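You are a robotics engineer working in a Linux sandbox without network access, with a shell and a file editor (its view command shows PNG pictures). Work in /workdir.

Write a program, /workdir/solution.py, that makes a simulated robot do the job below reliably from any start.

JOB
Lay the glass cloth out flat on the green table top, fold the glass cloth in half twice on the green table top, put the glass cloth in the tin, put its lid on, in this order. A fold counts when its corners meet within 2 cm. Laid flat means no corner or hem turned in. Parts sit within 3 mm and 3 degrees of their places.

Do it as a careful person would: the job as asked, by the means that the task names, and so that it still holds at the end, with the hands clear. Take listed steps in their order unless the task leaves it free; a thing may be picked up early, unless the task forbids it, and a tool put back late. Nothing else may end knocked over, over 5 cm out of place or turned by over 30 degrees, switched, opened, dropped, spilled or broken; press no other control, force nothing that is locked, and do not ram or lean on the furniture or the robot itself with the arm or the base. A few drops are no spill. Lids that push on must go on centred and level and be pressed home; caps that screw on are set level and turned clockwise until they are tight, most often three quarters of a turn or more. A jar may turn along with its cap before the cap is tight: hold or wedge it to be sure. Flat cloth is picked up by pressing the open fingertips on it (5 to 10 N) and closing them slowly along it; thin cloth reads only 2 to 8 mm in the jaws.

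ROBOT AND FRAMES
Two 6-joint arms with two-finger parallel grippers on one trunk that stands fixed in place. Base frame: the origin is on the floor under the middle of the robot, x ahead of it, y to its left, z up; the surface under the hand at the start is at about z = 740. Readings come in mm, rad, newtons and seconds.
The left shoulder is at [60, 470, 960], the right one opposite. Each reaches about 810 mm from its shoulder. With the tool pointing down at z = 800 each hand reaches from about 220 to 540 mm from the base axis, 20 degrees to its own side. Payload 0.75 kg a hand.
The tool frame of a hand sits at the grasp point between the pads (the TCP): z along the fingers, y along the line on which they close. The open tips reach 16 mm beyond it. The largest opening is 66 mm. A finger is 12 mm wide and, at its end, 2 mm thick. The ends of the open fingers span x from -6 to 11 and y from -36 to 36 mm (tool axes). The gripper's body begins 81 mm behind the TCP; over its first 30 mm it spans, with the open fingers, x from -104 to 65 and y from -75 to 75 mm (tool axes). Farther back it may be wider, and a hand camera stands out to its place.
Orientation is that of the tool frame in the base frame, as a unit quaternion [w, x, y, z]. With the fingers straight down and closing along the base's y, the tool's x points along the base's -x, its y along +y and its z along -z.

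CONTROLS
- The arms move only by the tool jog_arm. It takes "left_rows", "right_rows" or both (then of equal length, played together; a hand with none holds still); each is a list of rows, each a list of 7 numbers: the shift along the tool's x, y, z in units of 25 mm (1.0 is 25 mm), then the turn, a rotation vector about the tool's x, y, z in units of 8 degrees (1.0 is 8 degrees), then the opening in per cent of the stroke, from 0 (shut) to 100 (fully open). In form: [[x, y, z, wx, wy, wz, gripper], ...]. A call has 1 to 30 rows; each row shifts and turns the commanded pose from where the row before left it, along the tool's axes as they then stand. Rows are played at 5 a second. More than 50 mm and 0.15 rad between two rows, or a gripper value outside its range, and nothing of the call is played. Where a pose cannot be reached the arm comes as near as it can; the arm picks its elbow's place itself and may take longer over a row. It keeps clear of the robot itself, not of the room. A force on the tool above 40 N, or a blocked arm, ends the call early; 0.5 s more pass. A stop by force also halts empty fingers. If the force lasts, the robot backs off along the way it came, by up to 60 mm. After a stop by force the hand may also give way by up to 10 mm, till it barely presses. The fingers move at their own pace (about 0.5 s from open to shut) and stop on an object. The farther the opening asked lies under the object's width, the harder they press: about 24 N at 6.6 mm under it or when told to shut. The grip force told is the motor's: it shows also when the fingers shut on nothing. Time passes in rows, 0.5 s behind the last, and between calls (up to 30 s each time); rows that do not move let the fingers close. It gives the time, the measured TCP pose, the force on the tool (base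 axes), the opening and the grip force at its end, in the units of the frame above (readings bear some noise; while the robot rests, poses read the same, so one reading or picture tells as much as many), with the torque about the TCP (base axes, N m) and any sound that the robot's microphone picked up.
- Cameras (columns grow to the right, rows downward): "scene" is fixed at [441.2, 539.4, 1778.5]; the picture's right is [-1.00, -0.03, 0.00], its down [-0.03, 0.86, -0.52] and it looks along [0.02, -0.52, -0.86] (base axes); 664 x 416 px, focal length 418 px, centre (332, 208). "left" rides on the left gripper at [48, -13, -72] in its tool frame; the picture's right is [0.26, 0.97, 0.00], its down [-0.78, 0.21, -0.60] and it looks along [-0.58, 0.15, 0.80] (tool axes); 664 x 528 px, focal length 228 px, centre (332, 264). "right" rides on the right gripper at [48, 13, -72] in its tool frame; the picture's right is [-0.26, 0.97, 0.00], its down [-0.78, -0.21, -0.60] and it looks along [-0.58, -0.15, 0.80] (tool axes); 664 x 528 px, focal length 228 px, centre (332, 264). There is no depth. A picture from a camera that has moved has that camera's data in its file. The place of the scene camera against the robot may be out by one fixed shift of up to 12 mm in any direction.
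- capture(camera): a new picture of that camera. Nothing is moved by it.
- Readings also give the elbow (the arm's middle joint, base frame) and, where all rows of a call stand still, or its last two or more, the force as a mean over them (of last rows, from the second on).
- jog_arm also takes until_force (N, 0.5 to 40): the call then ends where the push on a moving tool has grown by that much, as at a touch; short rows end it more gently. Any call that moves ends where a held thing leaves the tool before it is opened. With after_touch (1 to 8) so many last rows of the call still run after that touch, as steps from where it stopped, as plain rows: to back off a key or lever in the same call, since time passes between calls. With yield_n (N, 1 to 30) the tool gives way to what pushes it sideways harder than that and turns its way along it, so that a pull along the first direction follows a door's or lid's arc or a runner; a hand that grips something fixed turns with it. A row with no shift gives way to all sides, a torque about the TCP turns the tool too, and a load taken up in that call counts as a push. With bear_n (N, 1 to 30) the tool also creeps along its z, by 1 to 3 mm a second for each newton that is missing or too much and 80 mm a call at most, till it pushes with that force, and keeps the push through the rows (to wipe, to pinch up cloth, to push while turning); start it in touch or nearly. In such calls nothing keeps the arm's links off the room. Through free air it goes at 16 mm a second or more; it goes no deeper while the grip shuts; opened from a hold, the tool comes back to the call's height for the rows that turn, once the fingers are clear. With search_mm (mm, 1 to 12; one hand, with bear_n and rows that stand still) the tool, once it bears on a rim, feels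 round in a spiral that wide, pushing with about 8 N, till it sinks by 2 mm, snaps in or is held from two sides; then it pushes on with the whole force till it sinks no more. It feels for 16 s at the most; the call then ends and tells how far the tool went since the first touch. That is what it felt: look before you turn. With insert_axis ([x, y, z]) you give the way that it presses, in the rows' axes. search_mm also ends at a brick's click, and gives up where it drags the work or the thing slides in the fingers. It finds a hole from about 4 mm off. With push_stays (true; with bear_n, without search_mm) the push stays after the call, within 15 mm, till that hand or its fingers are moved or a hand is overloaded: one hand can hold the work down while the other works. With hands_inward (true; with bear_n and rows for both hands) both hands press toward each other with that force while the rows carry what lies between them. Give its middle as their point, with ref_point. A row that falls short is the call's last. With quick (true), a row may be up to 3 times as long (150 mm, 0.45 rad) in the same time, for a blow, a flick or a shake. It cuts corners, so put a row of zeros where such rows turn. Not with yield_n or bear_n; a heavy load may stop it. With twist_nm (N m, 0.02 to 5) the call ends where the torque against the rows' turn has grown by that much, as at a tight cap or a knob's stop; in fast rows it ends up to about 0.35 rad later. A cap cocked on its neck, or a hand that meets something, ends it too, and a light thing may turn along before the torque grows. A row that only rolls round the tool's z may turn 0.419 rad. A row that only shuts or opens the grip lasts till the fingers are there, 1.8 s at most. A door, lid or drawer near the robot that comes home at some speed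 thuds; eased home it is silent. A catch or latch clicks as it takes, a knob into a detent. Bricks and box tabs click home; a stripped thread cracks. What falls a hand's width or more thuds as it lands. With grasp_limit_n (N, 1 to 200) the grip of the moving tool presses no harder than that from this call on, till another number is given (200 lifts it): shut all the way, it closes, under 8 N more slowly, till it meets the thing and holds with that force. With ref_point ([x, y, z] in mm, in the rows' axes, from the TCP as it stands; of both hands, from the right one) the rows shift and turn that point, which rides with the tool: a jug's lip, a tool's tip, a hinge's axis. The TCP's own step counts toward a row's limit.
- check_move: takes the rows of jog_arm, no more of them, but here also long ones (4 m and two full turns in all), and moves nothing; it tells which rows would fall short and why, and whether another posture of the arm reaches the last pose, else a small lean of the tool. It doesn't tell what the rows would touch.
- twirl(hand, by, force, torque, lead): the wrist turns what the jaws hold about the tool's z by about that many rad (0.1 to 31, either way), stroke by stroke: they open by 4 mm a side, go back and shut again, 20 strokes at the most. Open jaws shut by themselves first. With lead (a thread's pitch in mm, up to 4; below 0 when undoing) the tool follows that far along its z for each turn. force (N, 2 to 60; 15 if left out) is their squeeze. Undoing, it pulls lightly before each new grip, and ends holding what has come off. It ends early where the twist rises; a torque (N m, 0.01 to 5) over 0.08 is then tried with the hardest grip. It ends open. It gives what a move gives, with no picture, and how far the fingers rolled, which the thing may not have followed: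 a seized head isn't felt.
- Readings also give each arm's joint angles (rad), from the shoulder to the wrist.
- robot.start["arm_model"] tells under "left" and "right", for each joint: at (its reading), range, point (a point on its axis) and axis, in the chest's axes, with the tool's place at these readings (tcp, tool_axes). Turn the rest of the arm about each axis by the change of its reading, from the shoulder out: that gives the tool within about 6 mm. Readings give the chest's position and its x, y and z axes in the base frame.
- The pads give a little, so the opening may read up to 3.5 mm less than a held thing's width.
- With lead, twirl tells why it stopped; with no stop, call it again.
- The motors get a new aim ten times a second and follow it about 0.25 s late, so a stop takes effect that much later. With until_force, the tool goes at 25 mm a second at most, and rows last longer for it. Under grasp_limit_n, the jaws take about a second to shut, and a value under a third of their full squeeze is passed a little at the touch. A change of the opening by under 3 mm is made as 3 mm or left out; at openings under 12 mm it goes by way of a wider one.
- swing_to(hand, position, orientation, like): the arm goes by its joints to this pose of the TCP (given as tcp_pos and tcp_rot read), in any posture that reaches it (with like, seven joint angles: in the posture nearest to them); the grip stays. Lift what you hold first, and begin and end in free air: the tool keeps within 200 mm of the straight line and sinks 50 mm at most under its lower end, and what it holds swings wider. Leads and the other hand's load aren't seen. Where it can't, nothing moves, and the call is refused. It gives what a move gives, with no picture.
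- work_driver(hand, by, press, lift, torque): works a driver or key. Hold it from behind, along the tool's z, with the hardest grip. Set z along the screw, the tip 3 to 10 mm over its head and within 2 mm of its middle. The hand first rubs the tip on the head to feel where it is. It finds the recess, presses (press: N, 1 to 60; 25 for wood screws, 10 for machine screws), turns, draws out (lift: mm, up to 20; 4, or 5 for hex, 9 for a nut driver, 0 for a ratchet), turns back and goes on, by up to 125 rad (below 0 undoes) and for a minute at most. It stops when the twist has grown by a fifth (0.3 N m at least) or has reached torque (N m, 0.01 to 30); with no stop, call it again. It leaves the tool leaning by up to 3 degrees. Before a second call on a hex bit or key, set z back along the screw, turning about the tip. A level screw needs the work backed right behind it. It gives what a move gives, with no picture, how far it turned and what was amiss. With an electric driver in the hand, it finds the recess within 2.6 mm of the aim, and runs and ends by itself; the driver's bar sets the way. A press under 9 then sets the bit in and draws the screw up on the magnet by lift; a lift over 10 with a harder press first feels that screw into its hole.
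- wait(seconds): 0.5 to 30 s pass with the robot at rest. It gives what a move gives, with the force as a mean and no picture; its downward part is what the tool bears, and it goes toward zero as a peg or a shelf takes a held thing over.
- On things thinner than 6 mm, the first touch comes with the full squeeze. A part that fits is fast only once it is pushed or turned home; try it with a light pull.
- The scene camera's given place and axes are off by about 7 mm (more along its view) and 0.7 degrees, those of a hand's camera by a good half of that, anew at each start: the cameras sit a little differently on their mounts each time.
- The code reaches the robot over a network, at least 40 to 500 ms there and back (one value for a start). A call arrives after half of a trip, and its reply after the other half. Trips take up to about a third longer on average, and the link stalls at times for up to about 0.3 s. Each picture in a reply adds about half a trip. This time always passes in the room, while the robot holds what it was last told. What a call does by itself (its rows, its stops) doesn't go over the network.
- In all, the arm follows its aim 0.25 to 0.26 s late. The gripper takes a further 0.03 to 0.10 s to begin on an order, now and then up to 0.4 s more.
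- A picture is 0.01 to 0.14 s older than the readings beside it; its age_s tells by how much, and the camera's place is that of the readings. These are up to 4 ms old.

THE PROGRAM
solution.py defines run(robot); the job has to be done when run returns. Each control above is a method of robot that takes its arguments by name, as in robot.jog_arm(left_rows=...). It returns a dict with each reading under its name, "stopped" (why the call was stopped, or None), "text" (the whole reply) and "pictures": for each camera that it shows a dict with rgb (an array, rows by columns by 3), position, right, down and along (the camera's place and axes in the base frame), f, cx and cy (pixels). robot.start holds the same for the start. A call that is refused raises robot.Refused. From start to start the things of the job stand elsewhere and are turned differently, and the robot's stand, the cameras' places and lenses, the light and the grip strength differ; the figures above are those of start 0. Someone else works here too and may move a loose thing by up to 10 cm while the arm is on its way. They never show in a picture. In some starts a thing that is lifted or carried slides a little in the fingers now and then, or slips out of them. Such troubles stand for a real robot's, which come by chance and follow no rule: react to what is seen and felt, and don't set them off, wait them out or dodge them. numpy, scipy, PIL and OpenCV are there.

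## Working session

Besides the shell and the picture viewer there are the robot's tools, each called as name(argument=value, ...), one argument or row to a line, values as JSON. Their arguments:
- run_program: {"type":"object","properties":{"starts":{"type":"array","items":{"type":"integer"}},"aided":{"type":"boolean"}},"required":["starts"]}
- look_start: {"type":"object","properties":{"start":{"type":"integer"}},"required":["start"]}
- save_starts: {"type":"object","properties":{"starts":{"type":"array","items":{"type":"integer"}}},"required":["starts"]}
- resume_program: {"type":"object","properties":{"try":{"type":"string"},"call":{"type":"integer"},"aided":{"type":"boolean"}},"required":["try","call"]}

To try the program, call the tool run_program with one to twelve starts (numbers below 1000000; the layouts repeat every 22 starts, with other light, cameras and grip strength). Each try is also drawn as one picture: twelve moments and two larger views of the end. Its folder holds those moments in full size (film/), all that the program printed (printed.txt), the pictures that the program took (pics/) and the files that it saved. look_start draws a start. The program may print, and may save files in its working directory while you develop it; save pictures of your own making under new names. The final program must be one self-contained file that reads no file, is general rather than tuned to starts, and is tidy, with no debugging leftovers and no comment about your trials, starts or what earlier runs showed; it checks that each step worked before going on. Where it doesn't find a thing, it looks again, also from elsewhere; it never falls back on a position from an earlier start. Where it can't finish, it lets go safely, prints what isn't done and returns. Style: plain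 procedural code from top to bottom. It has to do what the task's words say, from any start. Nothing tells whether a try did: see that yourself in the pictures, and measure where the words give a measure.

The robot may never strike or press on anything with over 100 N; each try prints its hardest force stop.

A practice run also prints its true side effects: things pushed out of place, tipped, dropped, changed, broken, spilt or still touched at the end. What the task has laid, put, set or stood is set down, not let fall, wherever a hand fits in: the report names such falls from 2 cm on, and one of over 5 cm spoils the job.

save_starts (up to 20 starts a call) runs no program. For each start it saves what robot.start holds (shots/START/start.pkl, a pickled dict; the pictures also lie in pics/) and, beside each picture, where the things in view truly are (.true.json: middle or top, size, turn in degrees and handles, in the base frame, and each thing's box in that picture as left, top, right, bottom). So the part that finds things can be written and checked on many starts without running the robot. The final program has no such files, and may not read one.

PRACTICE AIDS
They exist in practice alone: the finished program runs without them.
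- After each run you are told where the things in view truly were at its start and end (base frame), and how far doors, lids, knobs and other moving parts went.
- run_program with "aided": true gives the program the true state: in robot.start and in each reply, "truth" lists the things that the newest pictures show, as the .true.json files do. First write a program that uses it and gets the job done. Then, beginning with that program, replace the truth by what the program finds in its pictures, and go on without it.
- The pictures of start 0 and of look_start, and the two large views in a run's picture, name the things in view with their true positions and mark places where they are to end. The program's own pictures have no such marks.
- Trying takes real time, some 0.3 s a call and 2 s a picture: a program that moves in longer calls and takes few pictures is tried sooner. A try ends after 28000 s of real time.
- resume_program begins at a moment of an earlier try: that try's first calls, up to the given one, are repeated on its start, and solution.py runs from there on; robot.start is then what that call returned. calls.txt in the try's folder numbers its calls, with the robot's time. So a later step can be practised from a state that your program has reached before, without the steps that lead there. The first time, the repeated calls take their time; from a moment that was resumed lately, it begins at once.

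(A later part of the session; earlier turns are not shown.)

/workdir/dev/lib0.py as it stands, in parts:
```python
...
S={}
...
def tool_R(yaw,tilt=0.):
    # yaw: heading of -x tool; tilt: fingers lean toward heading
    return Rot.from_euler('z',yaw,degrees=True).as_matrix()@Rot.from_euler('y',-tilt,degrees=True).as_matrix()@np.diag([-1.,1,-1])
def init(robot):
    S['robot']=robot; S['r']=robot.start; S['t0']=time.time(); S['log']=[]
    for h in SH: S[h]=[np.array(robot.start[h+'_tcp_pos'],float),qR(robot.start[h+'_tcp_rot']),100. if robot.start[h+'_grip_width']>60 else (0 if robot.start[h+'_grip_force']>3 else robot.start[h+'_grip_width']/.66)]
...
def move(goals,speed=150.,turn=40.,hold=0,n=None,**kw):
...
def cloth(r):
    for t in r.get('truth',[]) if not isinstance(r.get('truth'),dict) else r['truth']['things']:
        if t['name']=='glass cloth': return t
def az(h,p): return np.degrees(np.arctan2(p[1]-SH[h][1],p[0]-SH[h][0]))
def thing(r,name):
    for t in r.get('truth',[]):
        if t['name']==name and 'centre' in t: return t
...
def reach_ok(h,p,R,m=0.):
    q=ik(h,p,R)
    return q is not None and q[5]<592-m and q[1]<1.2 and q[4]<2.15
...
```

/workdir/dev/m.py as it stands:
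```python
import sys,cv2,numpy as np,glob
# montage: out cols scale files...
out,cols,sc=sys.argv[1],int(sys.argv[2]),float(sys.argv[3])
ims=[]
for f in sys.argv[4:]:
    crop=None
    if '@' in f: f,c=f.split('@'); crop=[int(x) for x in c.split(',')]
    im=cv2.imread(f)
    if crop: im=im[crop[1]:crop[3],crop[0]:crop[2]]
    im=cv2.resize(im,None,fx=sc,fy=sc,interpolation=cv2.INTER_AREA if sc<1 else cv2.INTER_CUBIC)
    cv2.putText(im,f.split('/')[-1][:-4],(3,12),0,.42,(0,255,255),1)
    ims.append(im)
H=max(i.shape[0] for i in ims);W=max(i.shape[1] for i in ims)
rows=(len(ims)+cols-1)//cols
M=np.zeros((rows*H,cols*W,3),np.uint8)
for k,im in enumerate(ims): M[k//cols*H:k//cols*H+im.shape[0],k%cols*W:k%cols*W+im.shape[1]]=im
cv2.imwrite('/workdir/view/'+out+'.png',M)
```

run_program(
  starts=[1,3,4,10],
  aided=true,
)

```text
start 1: the program ran to its end; ended at 60 s after 55 calls; force stops 0; side effects: none; picture: runs/004_start1/film.png
truly, at the start (base frame, mm): glass cloth middle [470.0, -3.0, 761.0], its own corners [[381.0, 41.0, 741.0], [388.0, -84.0, 741.0], [502.0, -14.0, 804.0], [493.0, 113.0, 742.0]], 22% lying open; green table top top [570.0, -35.0, 740.0], turned 90.0 degrees; tin top [410.0, -380.0, 744.0], turned -90.0 degrees; tin lid middle [396.0, 251.0, 757.0], turned 18.0 degrees; tin middle [410.0, -380.0, 765.0], turned -90.0 degrees
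truly, at the end (base frame, mm): glass cloth middle [394.0, 5.0, 743.0], its own corners [[289.0, 154.0, 749.0], [252.0, -187.0, 741.0], [590.0, -140.0, 748.0], [519.0, 200.0, 741.0]], 87% lying open; green table top top [570.0, -35.0, 740.0], turned 90.0 degrees; tin top [410.0, -380.0, 744.0], turned -90.0 degrees; tin lid middle [451.0, 331.0, 757.0], turned 0.0 degrees; tin middle [410.0, -380.0, 765.0], turned -90.0 degrees
5 -173.9 1136.8] err=[-3.5  1.1 -3.2] rot=[-0.1  0.4  0.2] F=[-4.8, -2.5, -3.2] g=0.9/32.8 
high open 0.11 top 1151.0 [[523, 112, 1098], [528, -172, 1131], [551, -121, 820], [597, 169, 885]] sides [233. 286. 316. 301.]
wide           t=43.3 w=145 l p=[ 519.4  131.3 1132.2] err=[-0.6 -3.7 -7.8] rot=[-0.1  0.9 -0.2] F=[5.4, -6.8, 2.0] g=2.5/33.0 
wide           t=43.3 w=145 r p=[ 520.  -179.6 1133.6] err=[ 0.   5.4 -6.4] rot=[-0.3  0.8  0.2] F=[4.9, 4.7, 2.4] g=0.9/32.5 
wide open 0.1 top 1149.0 [[527, 121, 1092], [531, -178, 1127], [547, -122, 820], [608, 162, 880]] sides [231. 301. 312. 297.]
wide           t=44.9 w=150 l p=[ 516.   134.9 1133.1] err=[ -4.  -10.1  -6.9] rot=[-0.2  1.  -1. ] F=[4.5, -7.0, 2.6] g=2.7/32.7 
wide           t=44.9 w=150 r p=[ 517.2 -184.  1133.1] err=[-2.8 11.  -6.9] rot=[-0.2  1.   1. ] F=[5.4, 6.4, 1.7] g=0.9/33.1 
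wide open 0.11 top 1149.0 [[523, 127, 1093], [528, -182, 1127], [546, -124, 826], [593, 170, 879]] sides [229. 311. 307. 302.]
wide           t=46.4 w=156 l p=[ 512.1  139.2 1132.4] err=[ -7.9 -15.8  -7.6] rot=[-0.4  1.1 -1.7] F=[4.3, -9.6, 2.4] g=2.5/33.1 
wide           t=46.4 w=156 r p=[ 513.1 -187.4 1132.5] err=[-6.9 17.6 -7.5] rot=[0.  1.1 1.8] F=[5.1, 8.9, 1.8] g=1.1/33.3 
wide open 0.11 top 1147.0 [[521, 134, 1094], [524, -185, 1127], [544, -125, 830], [577, 175, 875]] sides [230. 321. 304. 305.]
far            t=47.9 w=162 l p=[ 588.6  134.4 1105. ] err=[-11.4  -8.6  -5. ] rot=[-0.2  1.  -1. ] F=[-5.0, 0.4, -2.0] g=2.5/32.7 
far            t=47.9 w=162 r p=[ 590.  -183.1 1105.8] err=[-10.    9.9  -4.2] rot=[-0.1  1.2  1.4] F=[-4.2, 0.2, -1.0] g=0.9/33.0 
far open 0.18 top 1123.0 [[602, 128, 1068], [603, -183, 1101], [666, -125, 809], [694, 159, 858]] sides [231. 313. 304. 290.]
mid open 0.35 top 917.0 [[445, 136, 865], [450, -186, 898], [590, -125, 747], [513, 195, 741]] sides [153. 324. 215. 329.]
low open 0.66 top 800.0 [[318, 140, 755], [331, -185, 784], [589, -130, 746], [514, 195, 741]] sides [204. 327. 267. 334.]
down open 0.8 top 769.0 [[274, 151, 741], [272, -183, 753], [590, -140, 748], [519, 200, 741]] sides [250. 334. 321. 347.]
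down           t=54.3 w=191 l p=[264.3 136.1 768.1] err=[ 4.3 -6.9  8.1] rot=[-1.3 -1.  -0.3] F=[-0.4, -1.8, 2.0] g=2.5/33.0 
down           t=54.3 w=191 r p=[ 266.5 -185.1  765.8] err=[6.5 7.9 5.8] rot=[ 1.2 -1.   0.1] F=[-0.3, 2.1, 1.1] g=0.9/32.5 
end open 0.87 top 761.0 [[289, 154, 749], [252, -187, 741], [590, -140, 748], [519, 200, 741]] sides [235. 343. 341. 347.]

start 3: the program ran to its end; ended at 63 s after 55 calls; force stops 0; side effects: none; picture: runs/004_start3/film.png
truly, at the start (base frame, mm): glass cloth middle [469.0, -72.0, 761.0], its own corners [[389.0, -28.0, 741.0], [388.0, -174.0, 741.0], [515.0, -68.0, 741.0], [428.0, 49.0, 741.0]], 25% lying open; green table top top [570.0, -35.0, 740.0], turned 90.0 degrees; tin top [410.0, -380.0, 744.0], turned -90.0 degrees; tin lid middle [428.0, 221.0, 757.0], turned 176.0 degrees; tin middle [410.0, -380.0, 765.0], turned -90.0 degrees
truly, at the end (base frame, mm): glass cloth middle [456.0, 114.0, 752.0], its own corners [[250.0, 147.0, 741.0], [517.0, 182.0, 743.0], [517.0, 76.0, 741.0], [563.0, 189.0, 741.0]], 31% lying open; green table top top [570.0, -35.0, 740.0], turned 90.0 degrees; tin top [410.0, -380.0, 744.0], turned -90.0 degrees; tin lid middle [450.0, 328.0, 757.0], turned -180.0 degrees; tin middle [410.0, -380.0, 765.0], turned -90.0 degrees; blue sample tube middle [459.0, 529.0, 785.0], turned -90.0 degrees; tube sleeve middle [411.0, 529.0, 775.0], turned -90.0 degrees; tube sleeve middle [363.0, 529.0, 775.0], turned -90.0 degrees
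.8 
high           t=42.3 w=143 r p=[ 516.1 -176.4 1135.7] err=[-3.9 -1.4 -4.3] rot=[-0.   0.4 -0. ] F=[-4.6, -2.8, -2.4] g=0.0/15.0 
high open 0.1 top 1141.0 [[519, 125, 1094], [535, 144, 836], [594, 69, 741], [491, 150, 850]] sides [247. 259. 135. 170.]
wide           t=43.8 w=150 l p=[ 520.9  131.4 1130.7] err=[ 0.9 -3.6 -9.3] rot=[-0.   1.4 -0.1] F=[4.5, -4.4, 2.0] g=2.3/25.0 
wide           t=43.8 w=150 r p=[ 520.  -182.5 1134.4] err=[ 0.   2.5 -5.6] rot=[-0.1  0.6  0.1] F=[4.4, 3.8, 0.7] g=0.0/15.1 
wide open 0.11 top 1139.0 [[522, 132, 1091], [523, 144, 832], [587, 78, 741], [493, 165, 848]] sides [247. 259. 129. 167.]
wide           t=45.0 w=155 l p=[ 520.9  142.4 1131. ] err=[ 0.9 -2.6 -9. ] rot=[-0.1  1.5 -0.3] F=[4.8, -5.6, 0.8] g=2.3/24.9 
wide           t=45.0 w=155 r p=[ 520.6 -192.8 1133.3] err=[ 0.6  2.2 -6.7] rot=[-0.2  0.8  0.1] F=[4.7, 4.1, 2.6] g=0.0/15.6 
wide open 0.1 top 1139.0 [[522, 142, 1091], [530, 158, 833], [587, 78, 741], [491, 171, 849]] sides [246. 259. 135. 172.]
wide           t=46.3 w=158 l p=[ 521.   152.3 1130.8] err=[ 1.  -2.7 -9.2] rot=[-0.   1.4 -0.1] F=[5.0, -5.2, 2.5] g=2.3/24.9 
wide           t=46.3 w=158 r p=[ 520.3 -202.9 1133. ] err=[ 0.3  2.1 -7. ] rot=[-0.2  0.8  0.1] F=[4.8, 3.9, 2.7] g=0.0/15.1 
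wide open 0.11 top 1138.0 [[522, 152, 1091], [530, 168, 832], [586, 80, 741], [498, 179, 846]] sides [248. 260. 138. 169.]
far            t=47.6 w=164 l p=[ 595.7  143.5 1103.6] err=[-4.3  0.5 -6.4] rot=[-0.   1.4 -0.2] F=[-5.4, 2.8, -2.7] g=2.3/24.8 
far            t=47.6 w=164 r p=[ 595.6 -194.  1105.9] err=[-4.4 -1.  -4.1] rot=[-0.1  0.9 -0.1] F=[-5.2, -1.7, -2.1] g=0.0/15.9 
far open 0.11 top 1112.0 [[600, 141, 1064], [597, 170, 808], [595, 73, 741], [643, 171, 817]] sides [253. 258. 118. 133.]
mid open 0.23 top 911.0 [[433, 143, 867], [574, 170, 746], [595, 74, 741], [607, 199, 741]] sides [222. 188.  98. 126.]
low open 0.3 top 796.0 [[303, 144, 761], [567, 175, 747], [569, 72, 741], [610, 187, 741]] sides [311. 266. 103. 122.]
down open 0.31 top 773.0 [[254, 153, 741], [517, 182, 744], [517, 76, 741], [562, 189, 741]] sides [310. 265. 106. 122.]
down           t=53.5 w=196 l p=[265.6 138.9 765. ] err=[ 5.6 -4.1  5. ] rot=[-0.9 -0.5  0.4] F=[1.3, -0.8, 1.4] g=2.3/24.5 
down           t=53.5 w=196 r p=[ 266.6 -190.3  764.3] err=[6.6 2.7 4.3] rot=[ 0.6 -1.1 -0.3] F=[0.7, -0.1, 1.7] g=0.0/15.7 
end open 0.31 top 773.0 [[250, 147, 741], [517, 182, 743], [517, 76, 741], [563, 189, 741]] sides [316. 269. 106. 122.]

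start 4: the program ran to its end; ended at 93 s after 55 calls; force stops 0; side effects: none; picture: runs/004_start4/film.png
truly, at the start (base frame, mm): glass cloth middle [493.0, -51.0, 758.0], its own corners [[419.0, 7.0, 741.0], [373.0, -97.0, 741.0], [569.0, -58.0, 741.0], [543.0, 69.0, 741.0]], 28% lying open; green table top top [570.0, -35.0, 740.0], turned 90.0 degrees; tin top [410.0, -380.0, 744.0], turned -90.0 degrees; tin lid middle [438.0, 262.0, 757.0], turned -104.0 degrees; tin middle [410.0, -380.0, 765.0], turned -90.0 degrees
truly, at the end (base frame, mm): glass cloth middle [427.0, 138.0, 757.0], its own corners [[249.0, 100.0, 741.0], [519.0, 177.0, 745.0], [458.0, 123.0, 741.0], [513.0, 171.0, 741.0]], 23% lying open; green table top top [570.0, -35.0, 740.0], turned 90.0 degrees; tin top [410.0, -380.0, 744.0], turned -90.0 degrees; tin lid middle [411.0, 318.0, 757.0], turned -100.0 degrees; tin middle [410.0, -380.0, 765.0], turned -90.0 degrees; blue sample tube middle [459.0, 529.0, 785.0], turned -90.0 degrees; tube sleeve middle [411.0, 529.0, 775.0], turned -90.0 degrees; tube sleeve middle [363.0, 529.0, 775.0], turned -90.0 degrees; yellow sample tube middle [507.0, 529.0, 785.0], turned -90.0 degrees

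high           t=65.3 w=219 r p=[ 516.2 -174.2 1139.1] err=[-3.8  0.8 -0.9] rot=[-0.5  0.3 -0.1] F=[-4.5, -1.7, -1.4] g=0.0/15.3 
high open 0.09 top 1122.0 [[488, 145, 1057], [549, 129, 785], [537, 107, 741], [533, 149, 862]] sides [200. 279.  51. 128.]
wide           t=68.5 w=233 l p=[ 521.   132.2 1131.5] err=[ 1.  -2.8 -8.5] rot=[ 0.1  1.1 -0. ] F=[4.3, -5.1, 1.2] g=1.8/15.2 
wide           t=68.5 w=233 r p=[ 520.7 -181.3 1135.8] err=[ 0.7  3.7 -4.2] rot=[-0.4  0.4 -0.1] F=[4.3, 3.7, 1.4] g=0.0/15.7 
wide open 0.09 top 1119.0 [[491, 152, 1054], [557, 145, 782], [537, 108, 741], [523, 166, 860]] sides [197. 280.  59. 133.]
wide           t=70.8 w=242 l p=[ 520.8  142.7 1131.8] err=[ 0.8 -2.3 -8.2] rot=[0.2 1.2 0. ] F=[4.8, -3.6, 1.9] g=1.8/15.2 
wide           t=70.8 w=242 r p=[ 520.  -191.8 1134.6] err=[ 0.   3.2 -5.4] rot=[-0.5  0.7 -0.1] F=[4.6, 3.7, 0.8] g=0.0/15.5 
wide open 0.09 top 1119.0 [[489, 162, 1055], [559, 154, 782], [536, 109, 741], [522, 173, 859]] sides [199. 282.  65. 135.]
wide           t=73.0 w=253 l p=[ 520.8  153.4 1131.4] err=[ 0.8 -1.6 -8.6] rot=[0.2 1.2 0. ] F=[3.6, -3.4, 0.9] g=1.8/15.4 
wide           t=73.0 w=253 r p=[ 520.7 -201.9 1134. ] err=[ 0.7  3.1 -6. ] rot=[-0.4  0.7 -0. ] F=[5.2, 3.8, 1.0] g=0.0/15.6 
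wide open 0.09 top 1119.0 [[491, 173, 1054], [558, 162, 782], [532, 113, 741], [522, 180, 859]] sides [198. 280.  69. 136.]
far            t=75.5 w=264 l p=[ 596.7  142.8 1106. ] err=[-3.3 -0.2 -4. ] rot=[-0.3  1.4  0.1] F=[-5.9, 3.0, -1.3] g=1.8/15.0 
far            t=75.5 w=264 r p=[ 595.  -191.7 1106.7] err=[-5.   1.3 -3.3] rot=[-0.4  0.4 -0.1] F=[-5.6, -1.8, -1.2] g=0.0/15.4 
far open 0.1 top 1095.0 [[565, 152, 1029], [599, 152, 760], [562, 132, 741], [579, 166, 841]] sides [189. 271.  46. 107.]
mid open 0.16 top 890.0 [[399, 169, 829], [628, 165, 741], [564, 130, 741], [596, 173, 741]] sides [216. 245.  73.  54.]
low open 0.22 top 799.0 [[304, 140, 741], [572, 189, 742], [517, 129, 741], [557, 181, 741]] sides [256. 272.  81.  66.]
down open 0.23 top 799.0 [[256, 92, 741], [519, 177, 745], [458, 123, 741], [513, 172, 741]] sides [269. 276.  82.  74.]
down           t=84.3 w=332 l p=[265.4 138.3 766. ] err=[ 5.4 -4.7  6. ] rot=[-0.9 -0.7  0.5] F=[0.3, -0.4, 2.2] g=1.8/15.4 
down           t=84.3 w=332 r p=[ 269.  -191.4  764.4] err=[9.  1.6 4.4] rot=[ 0.3 -1.4 -0.4] F=[0.5, 0.7, 1.8] g=0.0/15.9 
end open 0.23 top 798.0 [[249, 100, 741], [519, 177, 745], [458, 123, 741], [513, 171, 741]] sides [273. 281.  82.  73.]

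start 10: the program ran to its end; ended at 69 s after 55 calls; force stops 0; side effects: none; picture: runs/004_start10/film.png
truly, at the start (base frame, mm): glass cloth middle [487.0, -16.0, 762.0], its own corners [[416.0, 32.0, 744.0], [393.0, -82.0, 741.0], [547.0, -28.0, 741.0], [526.0, 94.0, 741.0]], 26% lying open; green table top top [570.0, -35.0, 740.0], turned 90.0 degrees; tin top [410.0, -380.0, 744.0], turned -90.0 degrees; tin lid middle [529.0, 247.0, 757.0], turned -1.0 degrees; tin middle [410.0, -380.0, 765.0], turned -90.0 degrees
truly, at the end (base frame, mm): glass cloth middle [450.0, 134.0, 753.0], its own corners [[324.0, 207.0, 745.0], [480.0, 164.0, 741.0], [521.0, 79.0, 741.0], [516.0, 183.0, 741.0]], 29% lying open; green table top top [570.0, -35.0, 740.0], turned 90.0 degrees; tin top [410.0, -380.0, 744.0], turned -90.0 degrees; tin lid middle [483.0, 293.0, 757.0], turned -2.0 degrees; tin middle [410.0, -380.0, 765.0], turned -90.0 degrees; blue sample tube middle [459.0, 529.0, 785.0], turned -90.0 degrees; tube sleeve middle [411.0, 529.0, 775.0], turned -90.0 degrees; tube sleeve middle [363.0, 529.0, 775.0], turned -90.0 degrees; yellow sample tube middle [507.0, 529.0, 785.0], turned -90.0 degrees
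r p=[ 516.1 -173.6 1124.7] err=[ -3.9   1.4 -15.3] rot=[-1.1  1.4 -0.5] F=[-3.8, -1.5, -1.5] g=0.0/12.2 
high open 0.1 top 1118.0 [[527, 140, 1081], [494, 147, 812], [567, 44, 741], [536, 172, 854]] sides [229. 271. 145. 174.]
wide           t=52.4 w=162 l p=[ 523.3  127.9 1122.1] err=[  3.3  -7.1 -17.9] rot=[ 0.6  1.8 -0.1] F=[4.1, -5.1, 1.7] g=1.9/32.6 
wide           t=52.4 w=162 r p=[ 519.8 -180.3 1123.4] err=[ -0.2   4.7 -16.6] rot=[-1.1  1.6 -0.4] F=[4.9, 3.8, 2.2] g=0.0/12.1 
wide open 0.11 top 1116.0 [[530, 146, 1079], [485, 143, 812], [567, 52, 741], [529, 165, 851]] sides [229. 271. 142. 162.]
wide           t=53.9 w=169 l p=[ 523.2  137.4 1123.8] err=[  3.2  -7.6 -16.2] rot=[ 0.5  1.7 -0.2] F=[4.6, -3.7, 1.4] g=1.9/32.6 
wide           t=53.9 w=169 r p=[ 519.9 -191.1 1123.8] err=[ -0.1   3.9 -16.2] rot=[-1.1  1.6 -0.4] F=[4.8, 2.9, 0.9] g=0.0/12.8 
wide open 0.11 top 1118.0 [[529, 154, 1080], [487, 152, 813], [569, 60, 741], [535, 172, 851]] sides [230. 270. 143. 161.]
wide           t=55.4 w=175 l p=[ 524.9  148.  1123.1] err=[  4.9  -7.  -16.9] rot=[ 0.6  1.8 -0.1] F=[4.3, -5.1, 1.4] g=1.9/32.9 
wide           t=55.4 w=175 r p=[ 521.  -201.3 1124.6] err=[  1.    3.7 -15.4] rot=[-1.1  1.6 -0.4] F=[4.4, 3.6, 1.3] g=0.0/12.1 
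wide open 0.11 top 1117.0 [[531, 165, 1080], [488, 161, 812], [570, 69, 741], [537, 181, 850]] sides [231. 271. 142. 160.]
far            t=57.1 w=181 l p=[ 600.2  138.  1094.9] err=[  0.2  -5.  -15.1] rot=[ 0.2  1.9 -0.5] F=[-6.1, 2.6, -1.8] g=1.9/32.6 
far            t=57.1 w=181 r p=[ 596.4 -193.9 1098.9] err=[ -3.6  -0.9 -11.1] rot=[-1.1  1.8 -0.2] F=[-5.7, -2.3, -1.2] g=0.0/12.1 
far open 0.11 top 1090.0 [[610, 153, 1053], [558, 166, 788], [578, 64, 741], [613, 177, 826]] sides [228. 270. 114. 146.]
mid open 0.19 top 894.0 [[459, 175, 834], [559, 146, 741], [577, 64, 741], [573, 181, 741]] sides [147. 140.  84. 117.]
low open 0.28 top 787.0 [[350, 194, 746], [526, 154, 741], [559, 68, 741], [555, 181, 741]] sides [205. 181.  92. 113.]
down open 0.28 top 777.0 [[300, 197, 747], [480, 164, 741], [521, 79, 741], [517, 182, 741]] sides [218. 183.  94. 103.]
down           t=63.4 w=213 l p=[264.9 136.5 763.4] err=[ 4.9 -6.5  3.4] rot=[-0.4 -0.3  0. ] F=[1.5, -1.0, 2.8] g=1.9/32.9 
down           t=63.4 w=213 r p=[ 264.5 -193.2  761.6] err=[ 4.5 -0.2  1.6] rot=[-0.4  0.  -0.9] F=[-0.2, 0.2, 0.2] g=0.0/12.3 
end open 0.29 top 778.0 [[324, 207, 745], [480, 164, 741], [521, 79, 741], [516, 183, 741]] sides [194. 162.  94. 104.]
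```

```bash
cd /workdir; for s in 1 3 4 10; do grep -E '^(press|closed|one|start|drag)' runs/004_start$s/printed.txt | cut -c1-150; done; ls runs/004_start1/pics | grep png | tr '\n' ' '; cd runs; python3 /workdir/dev/m.py a 4 0.5 $(for s in 1 3 4 10; do ls 004_start$s/pics/*_left.png | sed -n 6p;  ls 004_start$s/pics/*_scene.png | sed -n 3p; ls 004_start$s/pics/*_right.png | sed -n 3p; ls 004_start$s/pics/*_scene.png | sed -n 4p; done)
```

```text
start open 0.22 top 823.0 [[381, 41, 741], [388, -84, 741], [502, -14, 804], [493, 113, 742]] sides [133. 125. 148. 142.]
press          t=21.1 w=38 l p=[390.9  32.3 757.2] err=[ 1.7 -8.  16.2] rot=[-1.  -0.7 -0.1] F=[-2.0, 0.6, 9.9] g=39.9/0.1 
closed         t=23.9 w=55 l p=[393.   32.  756.1] err=[ 3.8 -8.3 15.1] rot=[-1.3 -0.9  0.3] F=[3.0, -4.1, 12.1] g=2.7/32.9 
drag           t=26.6 w=69 l p=[342.5 135.7 828.4] err=[ 2.5  0.7 -1.6] rot=[0.3 0.4 0.2] F=[3.8, -3.3, -2.6] g=2.5/32.7 
one open 0.24 top 833.0 [[332, 143, 788], [294, 13, 741], [417, 45, 802], [430, 184, 743]] sides [115. 143. 141. 152.]
press          t=32.1 w=90 r p=[307.7  12.1 753.4] err=[ 8.2  1.6 12.4] rot=[ 0.3 -0.6 -0.5] F=[-0.2, -2.7, 12.5] g=39.5/0.1 
closed         t=35.2 w=105 r p=[318.3   6.4 752.5] err=[18.8 -4.1 11.5] rot=[-0.  -1.2 -1.1] F=[0.3, -5.7, 11.1] g=0.9/33.1 
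start open 0.25 top 803.0 [[389, -28, 741], [388, -174, 741], [515, -68, 741], [428, 49, 741]] sides [ 86. 146. 165. 146.]
press          t=18.9 w=35 l p=[399.4 -36.1 757.8] err=[ 4.3 -8.  17. ] rot=[-1.4 -0.5  0.3] F=[-1.1, 1.8, 8.9] g=40.0/0.0 
closed         t=26.2 w=71 l p=[397.3 -39.  757.6] err=[  2.2 -10.9  16.8] rot=[-1.8 -0.7 -0.1] F=[-3.2, 3.6, 9.3] g=6.4/4.5 
drag           t=29.6 w=89 l p=[338.  130.5 825.5] err=[-2.  -4.5 -4.5] rot=[ 0.3  0.5 -0.6] F=[1.6, -4.3, -2.4] g=2.3/25.2 
one open 0.32 top 826.0 [[317, 140, 793], [317, -83, 741], [520, -36, 741], [392, 154, 749]] sides [ 88. 229. 208. 229.]
press          t=34.1 w=107 r p=[332.6 -76.1 760.9] err=[ 8.8  8.2 19.9] rot=[ 1.4 -1.5 -0.2] F=[-1.0, -1.4, 20.2] g=38.9/0.0 
closed         t=36.8 w=120 r p=[329.  -72.3 759.7] err=[ 5.2 12.  18.7] rot=[ 1.9 -1.7  0.2] F=[-2.0, -0.2, 18.1] g=0.0/15.6 
start open 0.28 top 798.0 [[419, 7, 741], [373, -97, 741], [569, -58, 741], [543, 69, 741]] sides [139. 114. 200. 130.]
press          t=27.3 w=46 l p=[428.3  -2.6 758. ] err=[ 3.8 -8.1 17.1] rot=[-1.2 -0.7  0.4] F=[-0.8, -0.1, 11.0] g=39.9/0.0 
closed         t=40.3 w=91 l p=[ 4.315e+02 -7.000e-01  7.575e+02] err=[ 7.  -6.2 16.6] rot=[-1.4 -1.1  0.1] F=[-0.5, 3.1, 9.1] g=1.8/15.9 
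drag           t=44.2 w=115 l p=[341.8 135.1 827.2] err=[ 1.8  0.1 -2.8] rot=[0.2 0.4 0.4] F=[3.1, -3.6, -2.1] g=1.8/15.2 
one open 0.38 top 818.0 [[319, 159, 756], [311, -53, 741], [543, -12, 741], [528, 143, 741]] sides [210. 213. 236. 156.]
press          t=50.6 w=136 r p=[328.  -49.5 756.2] err=[13.3  3.8 15.2] rot=[ 0.7 -1.6 -0.3] F=[-0.2, -1.5, 15.0] g=39.9/0.0 
closed         t=58.6 w=181 r p=[323.6 -44.9 756.3] err=[ 8.9  8.4 15.3] rot=[ 1.4 -1.6  0.1] F=[0.0, 1.2, 13.1] g=0.0/15.6 
start open 0.26 top 804.0 [[416, 32, 744], [393, -82, 741], [547, -28, 741], [526, 94, 741]] sides [126. 116. 163. 124.]
press          t=21.3 w=40 l p=[427.   21.6 755.9] err=[  6.3 -10.7  14.9] rot=[-1.3 -0.3  0.2] F=[2.2, -2.9, 14.3] g=39.6/0.0 
closed         t=29.0 w=71 l p=[429.5  22.8 755.6] err=[ 8.8 -9.5 14.6] rot=[-1.5 -0.7  0.3] F=[4.1, -3.6, 12.2] g=8.9/10.2 
drag           t=32.5 w=87 l p=[341.7 130.5 824.6] err=[ 1.7 -4.5 -5.4] rot=[ 0.3  1.1 -0. ] F=[3.9, -3.9, -2.1] g=1.9/32.9 
one open 0.33 top 820.0 [[340, 171, 759], [373, -75, 741], [547, -2, 741], [446, 179, 749]] sides [107. 249. 189. 207.]
press          t=37.5 w=107 r p=[385.9 -67.7 757.7] err=[ 7.6  3.8 16.7] rot=[ 1.  -0.9 -0.8] F=[-0.7, -1.9, 11.3] g=39.6/0.1 
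closed         t=44.6 w=131 r p=[383.1 -63.3 757.8] err=[ 4.8  8.2 16.8] rot=[ 1.5 -1.2 -0.6] F=[0.0, 1.2, 12.7] g=7.4/3.6 
000_left.png 000_right.png 000_scene.png 002_right.png 003_left.png 005_left.png 008_left.png 011_left.png 017_scene.png 023_left.png 028_scene.png 033_right.png 039_scene.png 040_left.png 042_scene.png 044_scene.png 046_scene.png 048_scene.png 050_scene.png 052_scene.png 054_scene.png 055_left.png 059_scene.png 060_left.png 061_right.png 
```

View /workdir/view/a.png

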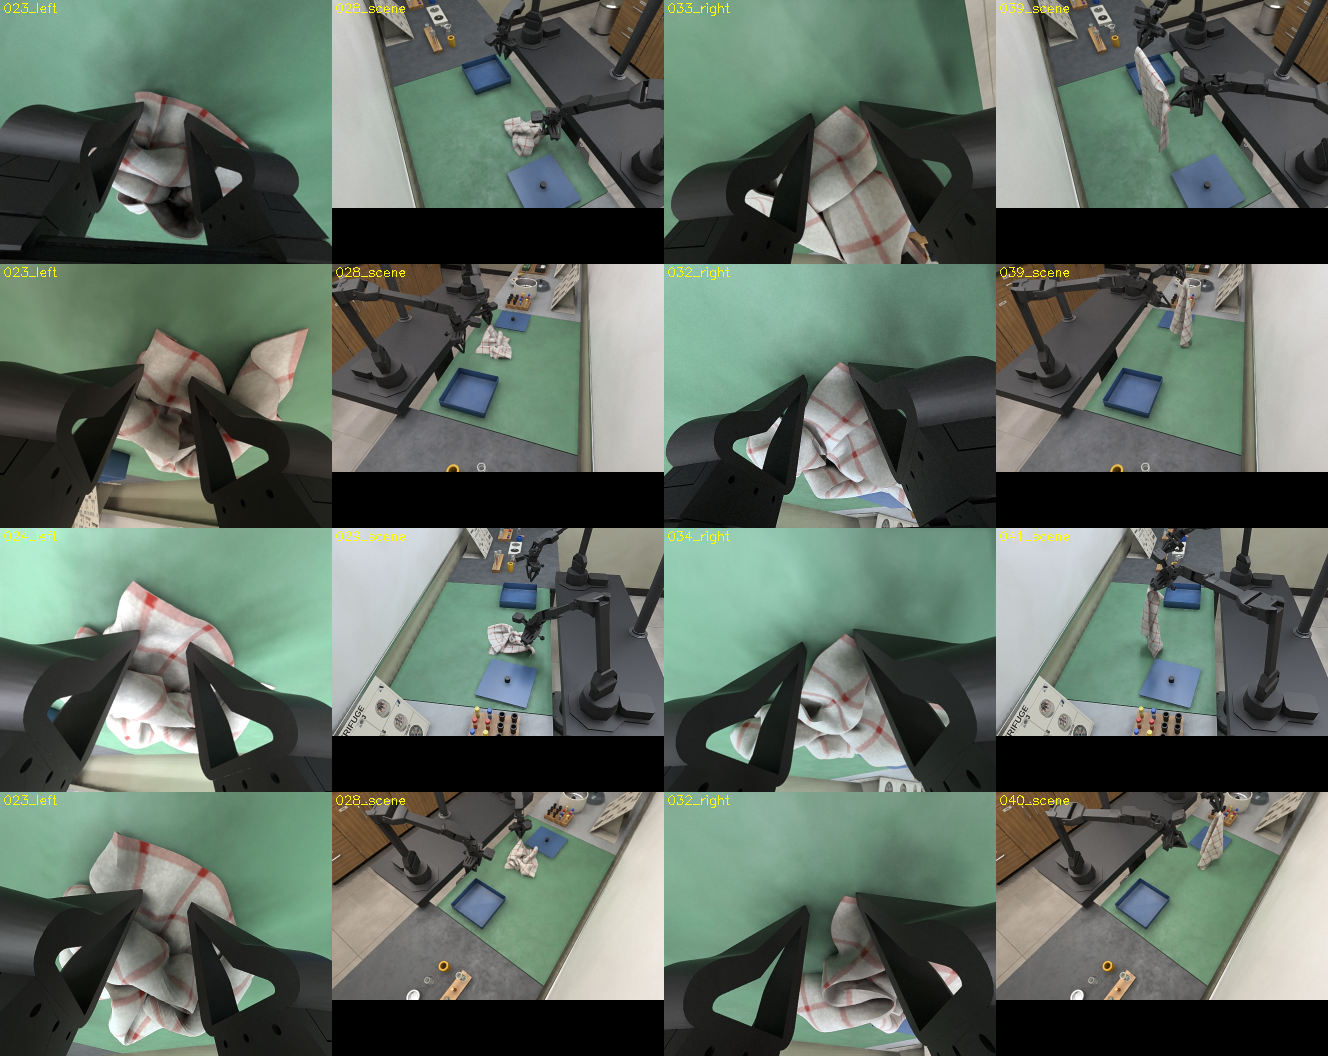

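```bash
cd /workdir/runs; python3 /workdir/dev/m.py a 3 0.66 004_start1/pics/{059_scene,060_left,061_right,040_left,005_left,011_left}.png 004_start{3,4,10}/pics/002_right.png
```

```text
(no output)
```

View /workdir/view/a.png

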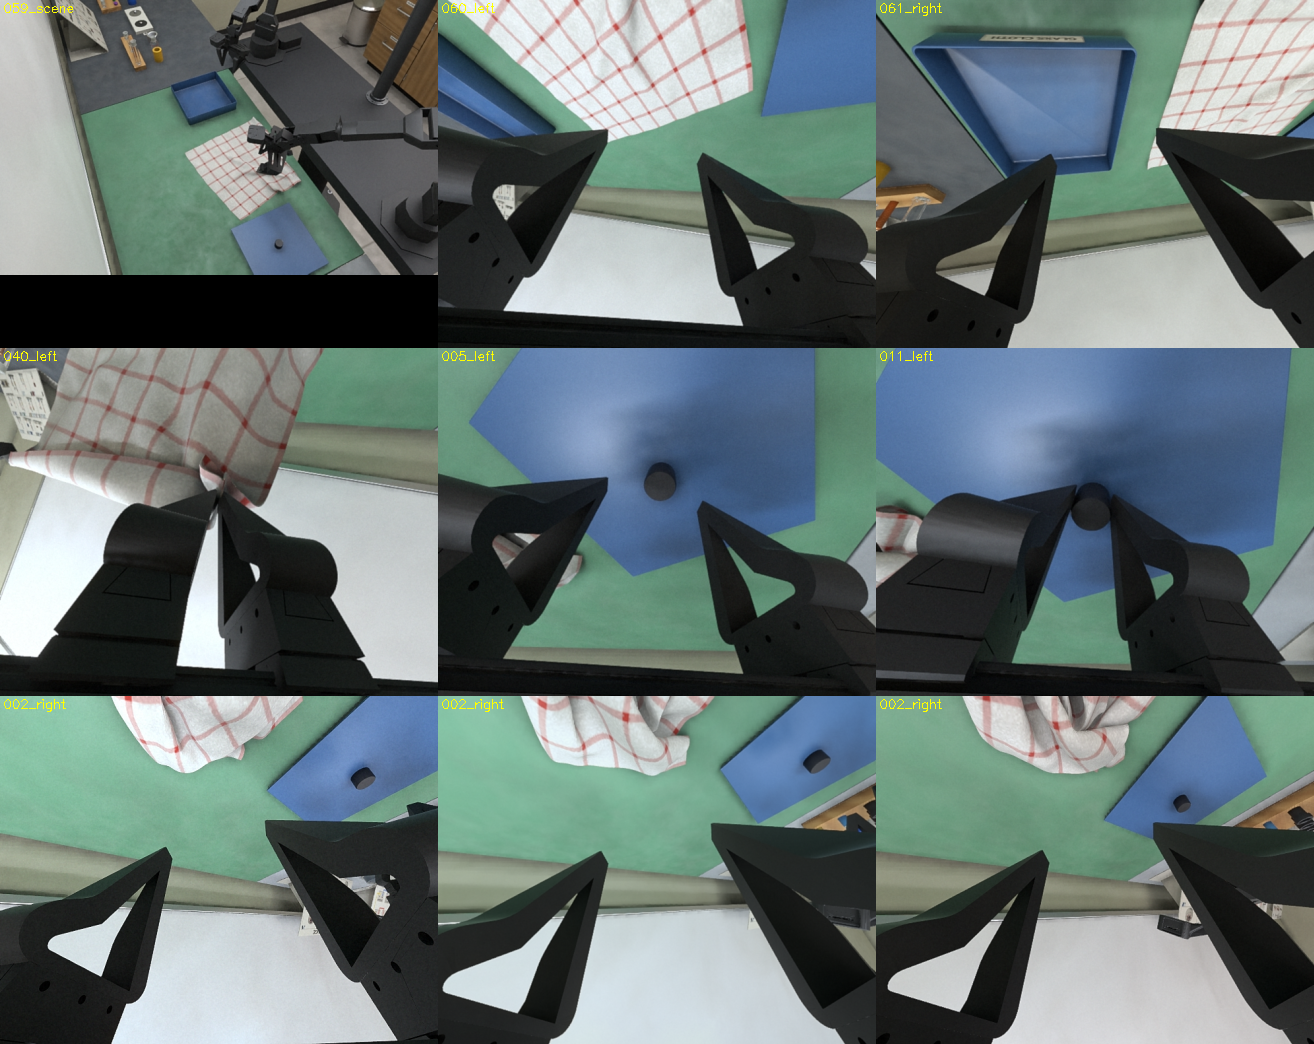

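```bash
cd /workdir; df -h . | tail -1; cat >> dev/lib0.py <<'E'
CAM={'left':(np.array([48,-13,-72.]),np.array([[.26,.97,0],[-.78,.21,-.6],[-.58,.15,.8]]).T),'right':(np.array([48,13,-72.]),np.array([[-.26,.97,0],[-.78,-.21,-.6],[-.58,-.15,.8]]).T)}
S['caps']=[]
def cap(c,tag=''):
    r=S['robot'].capture(camera=c)
    S['caps'].append(dict(cam=c,tag=tag,truth=r.get('truth'),read={k:v for k,v in S['r'].items() if k not in('pictures','text','truth','arm_model')},pic={k:v for k,v in r['pictures'][c].items() if k!='rgb'}))
    pickle.dump(S['caps'],open('caps.pkl','wb'))
    return r
def look_pose(h,t,dist,tilt=None,yaw=None):
    y=az(h,t) if yaw is None else yaw
    for tl in ([tilt] if tilt is not None else range(0,60,3)):
        R=tool_R(y,tl); d=R@CAM[h][1]@np.array([0,-140/228,1]); d/=np.linalg.norm(d)
        p=np.array(t,float)-dist*d-R@CAM[h][0]
        if reach_ok(h,p,R,8): break
    return p,R
E
cat > dev/e3.py <<'E'
def run(robot):
    init(robot)
    lid=thing(robot.start,'tin lid'); tin=thing(robot.start,'tin'); cen=np.array(cloth(robot.start)['centre']); cen[0]-=15
    k=np.array(lid['centre']); t=np.array(tin['centre'])
    move({'left':(*look_pose('left',k,400),100),'right':(*look_pose('right',t,400),100)},speed=250)
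    cap('left','lid'); cap('right','tin'); cap('scene','free')
    move({'left':(*look_pose('left',k,260,yaw=az('left',k)+50),100),'right':(*look_pose('right',cen,340),100)},speed=250)
    cap('left','lid2'); cap('right','cloth')
    move({'left':(*look_pose('left',cen,340),100),'right':(*look_pose('right',t,260,yaw=az('right',t)-40),100)},speed=250)
    cap('left','cloth'); cap('right','tin2')
E
cat dev/lib0.py dev/e3.py > solution.py
```

```text
/dev/vda        252G  1.5G   80G   2% /
```

run_program(
  starts=[0,1,2,3,4,5,6,7,8,9,10],
  aided=true,
)

```text
start 0: the program ran to its end; ended at 7 s after 10 calls; force stops 0; side effects: none; picture: runs/005_start0/film.png
truly, at the start (base frame, mm): glass cloth middle [490.0, -174.0, 761.0], its own corners [[417.0, -138.0, 741.0], [398.0, -264.0, 741.0], [547.0, -149.0, 771.0], [539.0, -61.0, 741.0]], 24% lying open; green table top top [570.0, -135.0, 740.0], turned 90.0 degrees; tin top [410.0, -480.0, 744.0], turned -90.0 degrees; tin lid middle [502.0, 192.0, 757.0], turned 142.0 degrees; tin middle [410.0, -480.0, 765.0], turned -90.0 degrees
truly, at the end (base frame, mm): glass cloth middle [490.0, -174.0, 761.0], its own corners [[417.0, -138.0, 741.0], [398.0, -264.0, 741.0], [547.0, -149.0, 771.0], [539.0, -61.0, 741.0]], 24% lying open; green table top top [570.0, -135.0, 740.0], turned 90.0 degrees; tin top [410.0, -480.0, 744.0], turned -90.0 degrees; tin lid middle [502.0, 192.0, 757.0], turned 142.0 degrees; tin middle [410.0, -480.0, 765.0], turned -90.0 degrees; lagging sleeve middle [500.0, -848.0, 772.0], turned -90.0 degrees; fractionating column middle [605.0, -833.0, 820.0], turned -90.0 degrees

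start 1: the program ran to its end; ended at 8 s after 10 calls; force stops 0; side effects: none; picture: runs/005_start1/film.png
truly, at the start (base frame, mm): glass cloth middle [470.0, -3.0, 761.0], its own corners [[381.0, 41.0, 741.0], [388.0, -84.0, 741.0], [502.0, -14.0, 804.0], [493.0, 113.0, 742.0]], 22% lying open; green table top top [570.0, -35.0, 740.0], turned 90.0 degrees; tin top [410.0, -380.0, 744.0], turned -90.0 degrees; tin lid middle [396.0, 251.0, 757.0], turned 18.0 degrees; tin middle [410.0, -380.0, 765.0], turned -90.0 degrees
truly, at the end (base frame, mm): glass cloth middle [470.0, -3.0, 761.0], its own corners [[381.0, 41.0, 741.0], [388.0, -84.0, 741.0], [502.0, -14.0, 804.0], [493.0, 113.0, 742.0]], 22% lying open; green table top top [570.0, -35.0, 740.0], turned 90.0 degrees; tin top [410.0, -380.0, 744.0], turned -90.0 degrees; tin lid middle [396.0, 251.0, 757.0], turned 18.0 degrees; tin middle [410.0, -380.0, 765.0], turned -90.0 degrees; lagging sleeve middle [500.0, -748.0, 772.0], turned -90.0 degrees; fractionating column middle [605.0, -733.0, 820.0], turned -90.0 degrees

start 2: the program ran to its end; ended at 10 s after 10 calls; force stops 0; side effects: none; picture: runs/005_start2/film.png
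truly, at the start (base frame, mm): glass cloth middle [484.0, 13.0, 756.0], its own corners [[417.0, 82.0, 752.0], [364.0, -34.0, 741.0], [557.0, -22.0, 741.0], [584.0, 106.0, 742.0]], 30% lying open; green table top top [570.0, -35.0, 740.0], turned 90.0 degrees; tin top [410.0, -380.0, 744.0], turned -90.0 degrees; tin lid middle [443.0, 275.0, 757.0], turned 82.0 degrees; tin middle [410.0, -380.0, 765.0], turned -90.0 degrees
truly, at the end (base frame, mm): glass cloth middle [484.0, 13.0, 756.0], its own corners [[417.0, 82.0, 752.0], [364.0, -34.0, 741.0], [557.0, -22.0, 741.0], [584.0, 106.0, 742.0]], 30% lying open; green table top top [570.0, -35.0, 740.0], turned 90.0 degrees; tin top [410.0, -380.0, 744.0], turned -90.0 degrees; tin lid middle [443.0, 275.0, 757.0], turned 82.0 degrees; tin middle [410.0, -380.0, 765.0], turned -90.0 degrees; lagging sleeve middle [500.0, -748.0, 772.0], turned -90.0 degrees; fractionating column middle [605.0, -733.0, 820.0], turned -90.0 degrees

start 3: the program ran to its end; ended at 7 s after 10 calls; force stops 0; side effects: none; picture: runs/005_start3/film.png
truly, at the start (base frame, mm): glass cloth middle [469.0, -72.0, 761.0], its own corners [[389.0, -28.0, 741.0], [388.0, -174.0, 741.0], [515.0, -68.0, 741.0], [428.0, 49.0, 741.0]], 25% lying open; green table top top [570.0, -35.0, 740.0], turned 90.0 degrees; tin top [410.0, -380.0, 744.0], turned -90.0 degrees; tin lid middle [428.0, 221.0, 757.0], turned 176.0 degrees; tin middle [410.0, -380.0, 765.0], turned -90.0 degrees
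truly, at the end (base frame, mm): glass cloth middle [469.0, -72.0, 761.0], its own corners [[389.0, -28.0, 741.0], [388.0, -174.0, 741.0], [515.0, -68.0, 741.0], [428.0, 49.0, 741.0]], 25% lying open; green table top top [570.0, -35.0, 740.0], turned 90.0 degrees; tin top [410.0, -380.0, 744.0], turned -90.0 degrees; tin lid middle [428.0, 221.0, 757.0], turned 176.0 degrees; tin middle [410.0, -380.0, 765.0], turned -90.0 degrees; lagging sleeve middle [500.0, -748.0, 772.0], turned -90.0 degrees; fractionating column middle [605.0, -733.0, 820.0], turned -90.0 degrees

start 4: the program ran to its end; ended at 13 s after 10 calls; force stops 0; side effects: none; picture: runs/005_start4/film.png
truly, at the start (base frame, mm): glass cloth middle [493.0, -51.0, 758.0], its own corners [[419.0, 7.0, 741.0], [373.0, -97.0, 741.0], [569.0, -58.0, 741.0], [543.0, 69.0, 741.0]], 28% lying open; green table top top [570.0, -35.0, 740.0], turned 90.0 degrees; tin top [410.0, -380.0, 744.0], turned -90.0 degrees; tin lid middle [438.0, 262.0, 757.0], turned -104.0 degrees; tin middle [410.0, -380.0, 765.0], turned -90.0 degrees
truly, at the end (base frame, mm): glass cloth middle [493.0, -51.0, 758.0], its own corners [[419.0, 7.0, 741.0], [373.0, -97.0, 741.0], [569.0, -58.0, 741.0], [543.0, 69.0, 741.0]], 28% lying open; tin top [410.0, -380.0, 744.0], turned -90.0 degrees; tin lid middle [438.0, 262.0, 757.0], turned -104.0 degrees; tin middle [410.0, -380.0, 765.0], turned -90.0 degrees; fractionating column middle [605.0, -733.0, 820.0], turned -90.0 degrees

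start 5: the program ran to its end; ended at 7 s after 10 calls; force stops 0; side effects: none; picture: runs/005_start5/film.png
truly, at the start (base frame, mm): glass cloth middle [574.0, 64.0, 758.0], its own corners [[491.0, 125.0, 741.0], [473.0, -9.0, 741.0], [636.0, 42.0, 741.0], [656.0, 188.0, 741.0]], 27% lying open; green table top top [570.0, 65.0, 740.0], turned 90.0 degrees; tin top [410.0, -280.0, 744.0], turned -90.0 degrees; tin lid middle [559.0, 361.0, 757.0], turned 133.0 degrees; tin middle [410.0, -280.0, 765.0], turned -90.0 degrees
truly, at the end (base frame, mm): glass cloth middle [574.0, 64.0, 758.0], its own corners [[491.0, 125.0, 741.0], [473.0, -9.0, 741.0], [636.0, 42.0, 741.0], [656.0, 188.0, 741.0]], 27% lying open; green table top top [570.0, 65.0, 740.0], turned 90.0 degrees; tin top [410.0, -280.0, 744.0], turned -90.0 degrees; tin lid middle [559.0, 361.0, 757.0], turned 133.0 degrees; tin middle [410.0, -280.0, 765.0], turned -90.0 degrees; fractionating column middle [605.0, -633.0, 820.0], turned -90.0 degrees

start 6: the program ran to its end; ended at 7 s after 10 calls; force stops 0; side effects: none; picture: runs/005_start6/film.png
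truly, at the start (base frame, mm): glass cloth middle [465.0, -1.0, 764.0], its own corners [[409.0, 48.0, 749.0], [372.0, -93.0, 741.0], [538.0, -2.0, 747.0], [461.0, 72.0, 741.0]], 22% lying open; green table top top [570.0, -35.0, 740.0], turned 90.0 degrees; tin top [410.0, -380.0, 744.0], turned -90.0 degrees; tin lid middle [450.0, 277.0, 757.0], turned -157.0 degrees; tin middle [410.0, -380.0, 765.0], turned -90.0 degrees
truly, at the end (base frame, mm): glass cloth middle [465.0, -1.0, 764.0], its own corners [[409.0, 48.0, 749.0], [372.0, -93.0, 741.0], [538.0, -2.0, 747.0], [461.0, 72.0, 741.0]], 22% lying open; green table top top [570.0, -35.0, 740.0], turned 90.0 degrees; tin top [410.0, -380.0, 744.0], turned -90.0 degrees; tin lid middle [450.0, 277.0, 757.0], turned -157.0 degrees; tin middle [410.0, -380.0, 765.0], turned -90.0 degrees; lagging sleeve middle [500.0, -748.0, 772.0], turned -90.0 degrees; fractionating column middle [605.0, -733.0, 820.0], turned -90.0 degrees

start 7: the program ran to its end; ended at 12 s after 10 calls; force stops 0; side effects: none; picture: runs/005_start7/film.png
truly, at the start (base frame, mm): glass cloth middle [530.0, 42.0, 759.0], its own corners [[440.0, 112.0, 741.0], [407.0, -23.0, 741.0], [622.0, 29.0, 759.0], [642.0, 150.0, 741.0]], 26% lying open; green table top top [570.0, 65.0, 740.0], turned 90.0 degrees; tin top [410.0, -280.0, 744.0], turned -90.0 degrees; tin lid middle [597.0, 414.0, 757.0], turned -2.0 degrees; tin middle [410.0, -280.0, 765.0], turned -90.0 degrees
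truly, at the end (base frame, mm): glass cloth middle [530.0, 42.0, 759.0], its own corners [[440.0, 112.0, 741.0], [407.0, -23.0, 741.0], [622.0, 29.0, 759.0], [642.0, 150.0, 741.0]], 26% lying open; green table top top [570.0, 65.0, 740.0], turned 90.0 degrees; tin top [410.0, -280.0, 744.0], turned -90.0 degrees; tin lid middle [597.0, 414.0, 757.0], turned -2.0 degrees; tin middle [410.0, -280.0, 765.0], turned -90.0 degrees; lagging sleeve middle [500.0, -648.0, 772.0], turned -90.0 degrees; fractionating column middle [605.0, -633.0, 820.0], turned -90.0 degrees

start 8: the program ran to its end; ended at 7 s after 10 calls; force stops 0; side effects: none; picture: runs/005_start8/film.png
truly, at the start (base frame, mm): glass cloth middle [520.0, 64.0, 762.0], its own corners [[435.0, 89.0, 741.0], [452.0, -42.0, 741.0], [561.0, 74.0, 803.0], [539.0, 202.0, 741.0]], 21% lying open; green table top top [570.0, 65.0, 740.0], turned 90.0 degrees; tin top [410.0, -280.0, 744.0], turned -90.0 degrees; tin lid middle [465.0, 334.0, 757.0], turned 6.0 degrees; tin middle [410.0, -280.0, 765.0], turned -90.0 degrees
truly, at the end (base frame, mm): glass cloth middle [520.0, 64.0, 762.0], its own corners [[435.0, 89.0, 741.0], [452.0, -42.0, 741.0], [561.0, 74.0, 803.0], [539.0, 202.0, 741.0]], 21% lying open; green table top top [570.0, 65.0, 740.0], turned 90.0 degrees; tin top [410.0, -280.0, 744.0], turned -90.0 degrees; tin lid middle [465.0, 334.0, 757.0], turned 6.0 degrees; tin middle [410.0, -280.0, 765.0], turned -90.0 degrees; lagging sleeve middle [500.0, -648.0, 772.0], turned -90.0 degrees; fractionating column middle [605.0, -633.0, 820.0], turned -90.0 degrees

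start 9: the program ran to its end; ended at 11 s after 10 calls; force stops 0; side effects: none; picture: runs/005_start9/film.png
truly, at the start (base frame, mm): glass cloth middle [476.0, -150.0, 759.0], its own corners [[386.0, -132.0, 741.0], [399.0, -252.0, 741.0], [546.0, -132.0, 741.0], [444.0, -41.0, 741.0]], 24% lying open; green table top top [570.0, -135.0, 740.0], turned 90.0 degrees; tin top [410.0, -480.0, 744.0], turned -90.0 degrees; tin lid middle [408.0, 161.0, 757.0], turned -57.0 degrees; tin middle [410.0, -480.0, 765.0], turned -90.0 degrees
truly, at the end (base frame, mm): glass cloth middle [476.0, -150.0, 759.0], its own corners [[386.0, -132.0, 741.0], [399.0, -252.0, 741.0], [546.0, -132.0, 741.0], [444.0, -41.0, 741.0]], 24% lying open; green table top top [570.0, -135.0, 740.0], turned 90.0 degrees; tin top [410.0, -480.0, 744.0], turned -90.0 degrees; tin lid middle [408.0, 161.0, 757.0], turned -57.0 degrees; tin middle [410.0, -480.0, 765.0], turned -90.0 degrees; lagging sleeve middle [500.0, -848.0, 772.0], turned -90.0 degrees; fractionating column middle [605.0, -833.0, 820.0], turned -90.0 degrees

start 10: the program ran to its end; ended at 8 s after 10 calls; force stops 0; side effects: none; picture: runs/005_start10/film.png
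truly, at the start (base frame, mm): glass cloth middle [487.0, -16.0, 762.0], its own corners [[416.0, 32.0, 744.0], [393.0, -82.0, 741.0], [547.0, -28.0, 741.0], [526.0, 94.0, 741.0]], 26% lying open; green table top top [570.0, -35.0, 740.0], turned 90.0 degrees; tin top [410.0, -380.0, 744.0], turned -90.0 degrees; tin lid middle [529.0, 247.0, 757.0], turned -1.0 degrees; tin middle [410.0, -380.0, 765.0], turned -90.0 degrees
truly, at the end (base frame, mm): glass cloth middle [487.0, -16.0, 762.0], its own corners [[416.0, 32.0, 744.0], [393.0, -82.0, 741.0], [547.0, -28.0, 741.0], [526.0, 94.0, 741.0]], 26% lying open; green table top top [570.0, -35.0, 740.0], turned 90.0 degrees; tin top [410.0, -380.0, 744.0], turned -90.0 degrees; tin lid middle [529.0, 247.0, 757.0], turned -1.0 degrees; tin middle [410.0, -380.0, 765.0], turned -90.0 degrees; lagging sleeve middle [500.0, -748.0, 772.0], turned -90.0 degrees; fractionating column middle [605.0, -733.0, 820.0], turned -90.0 degrees
```

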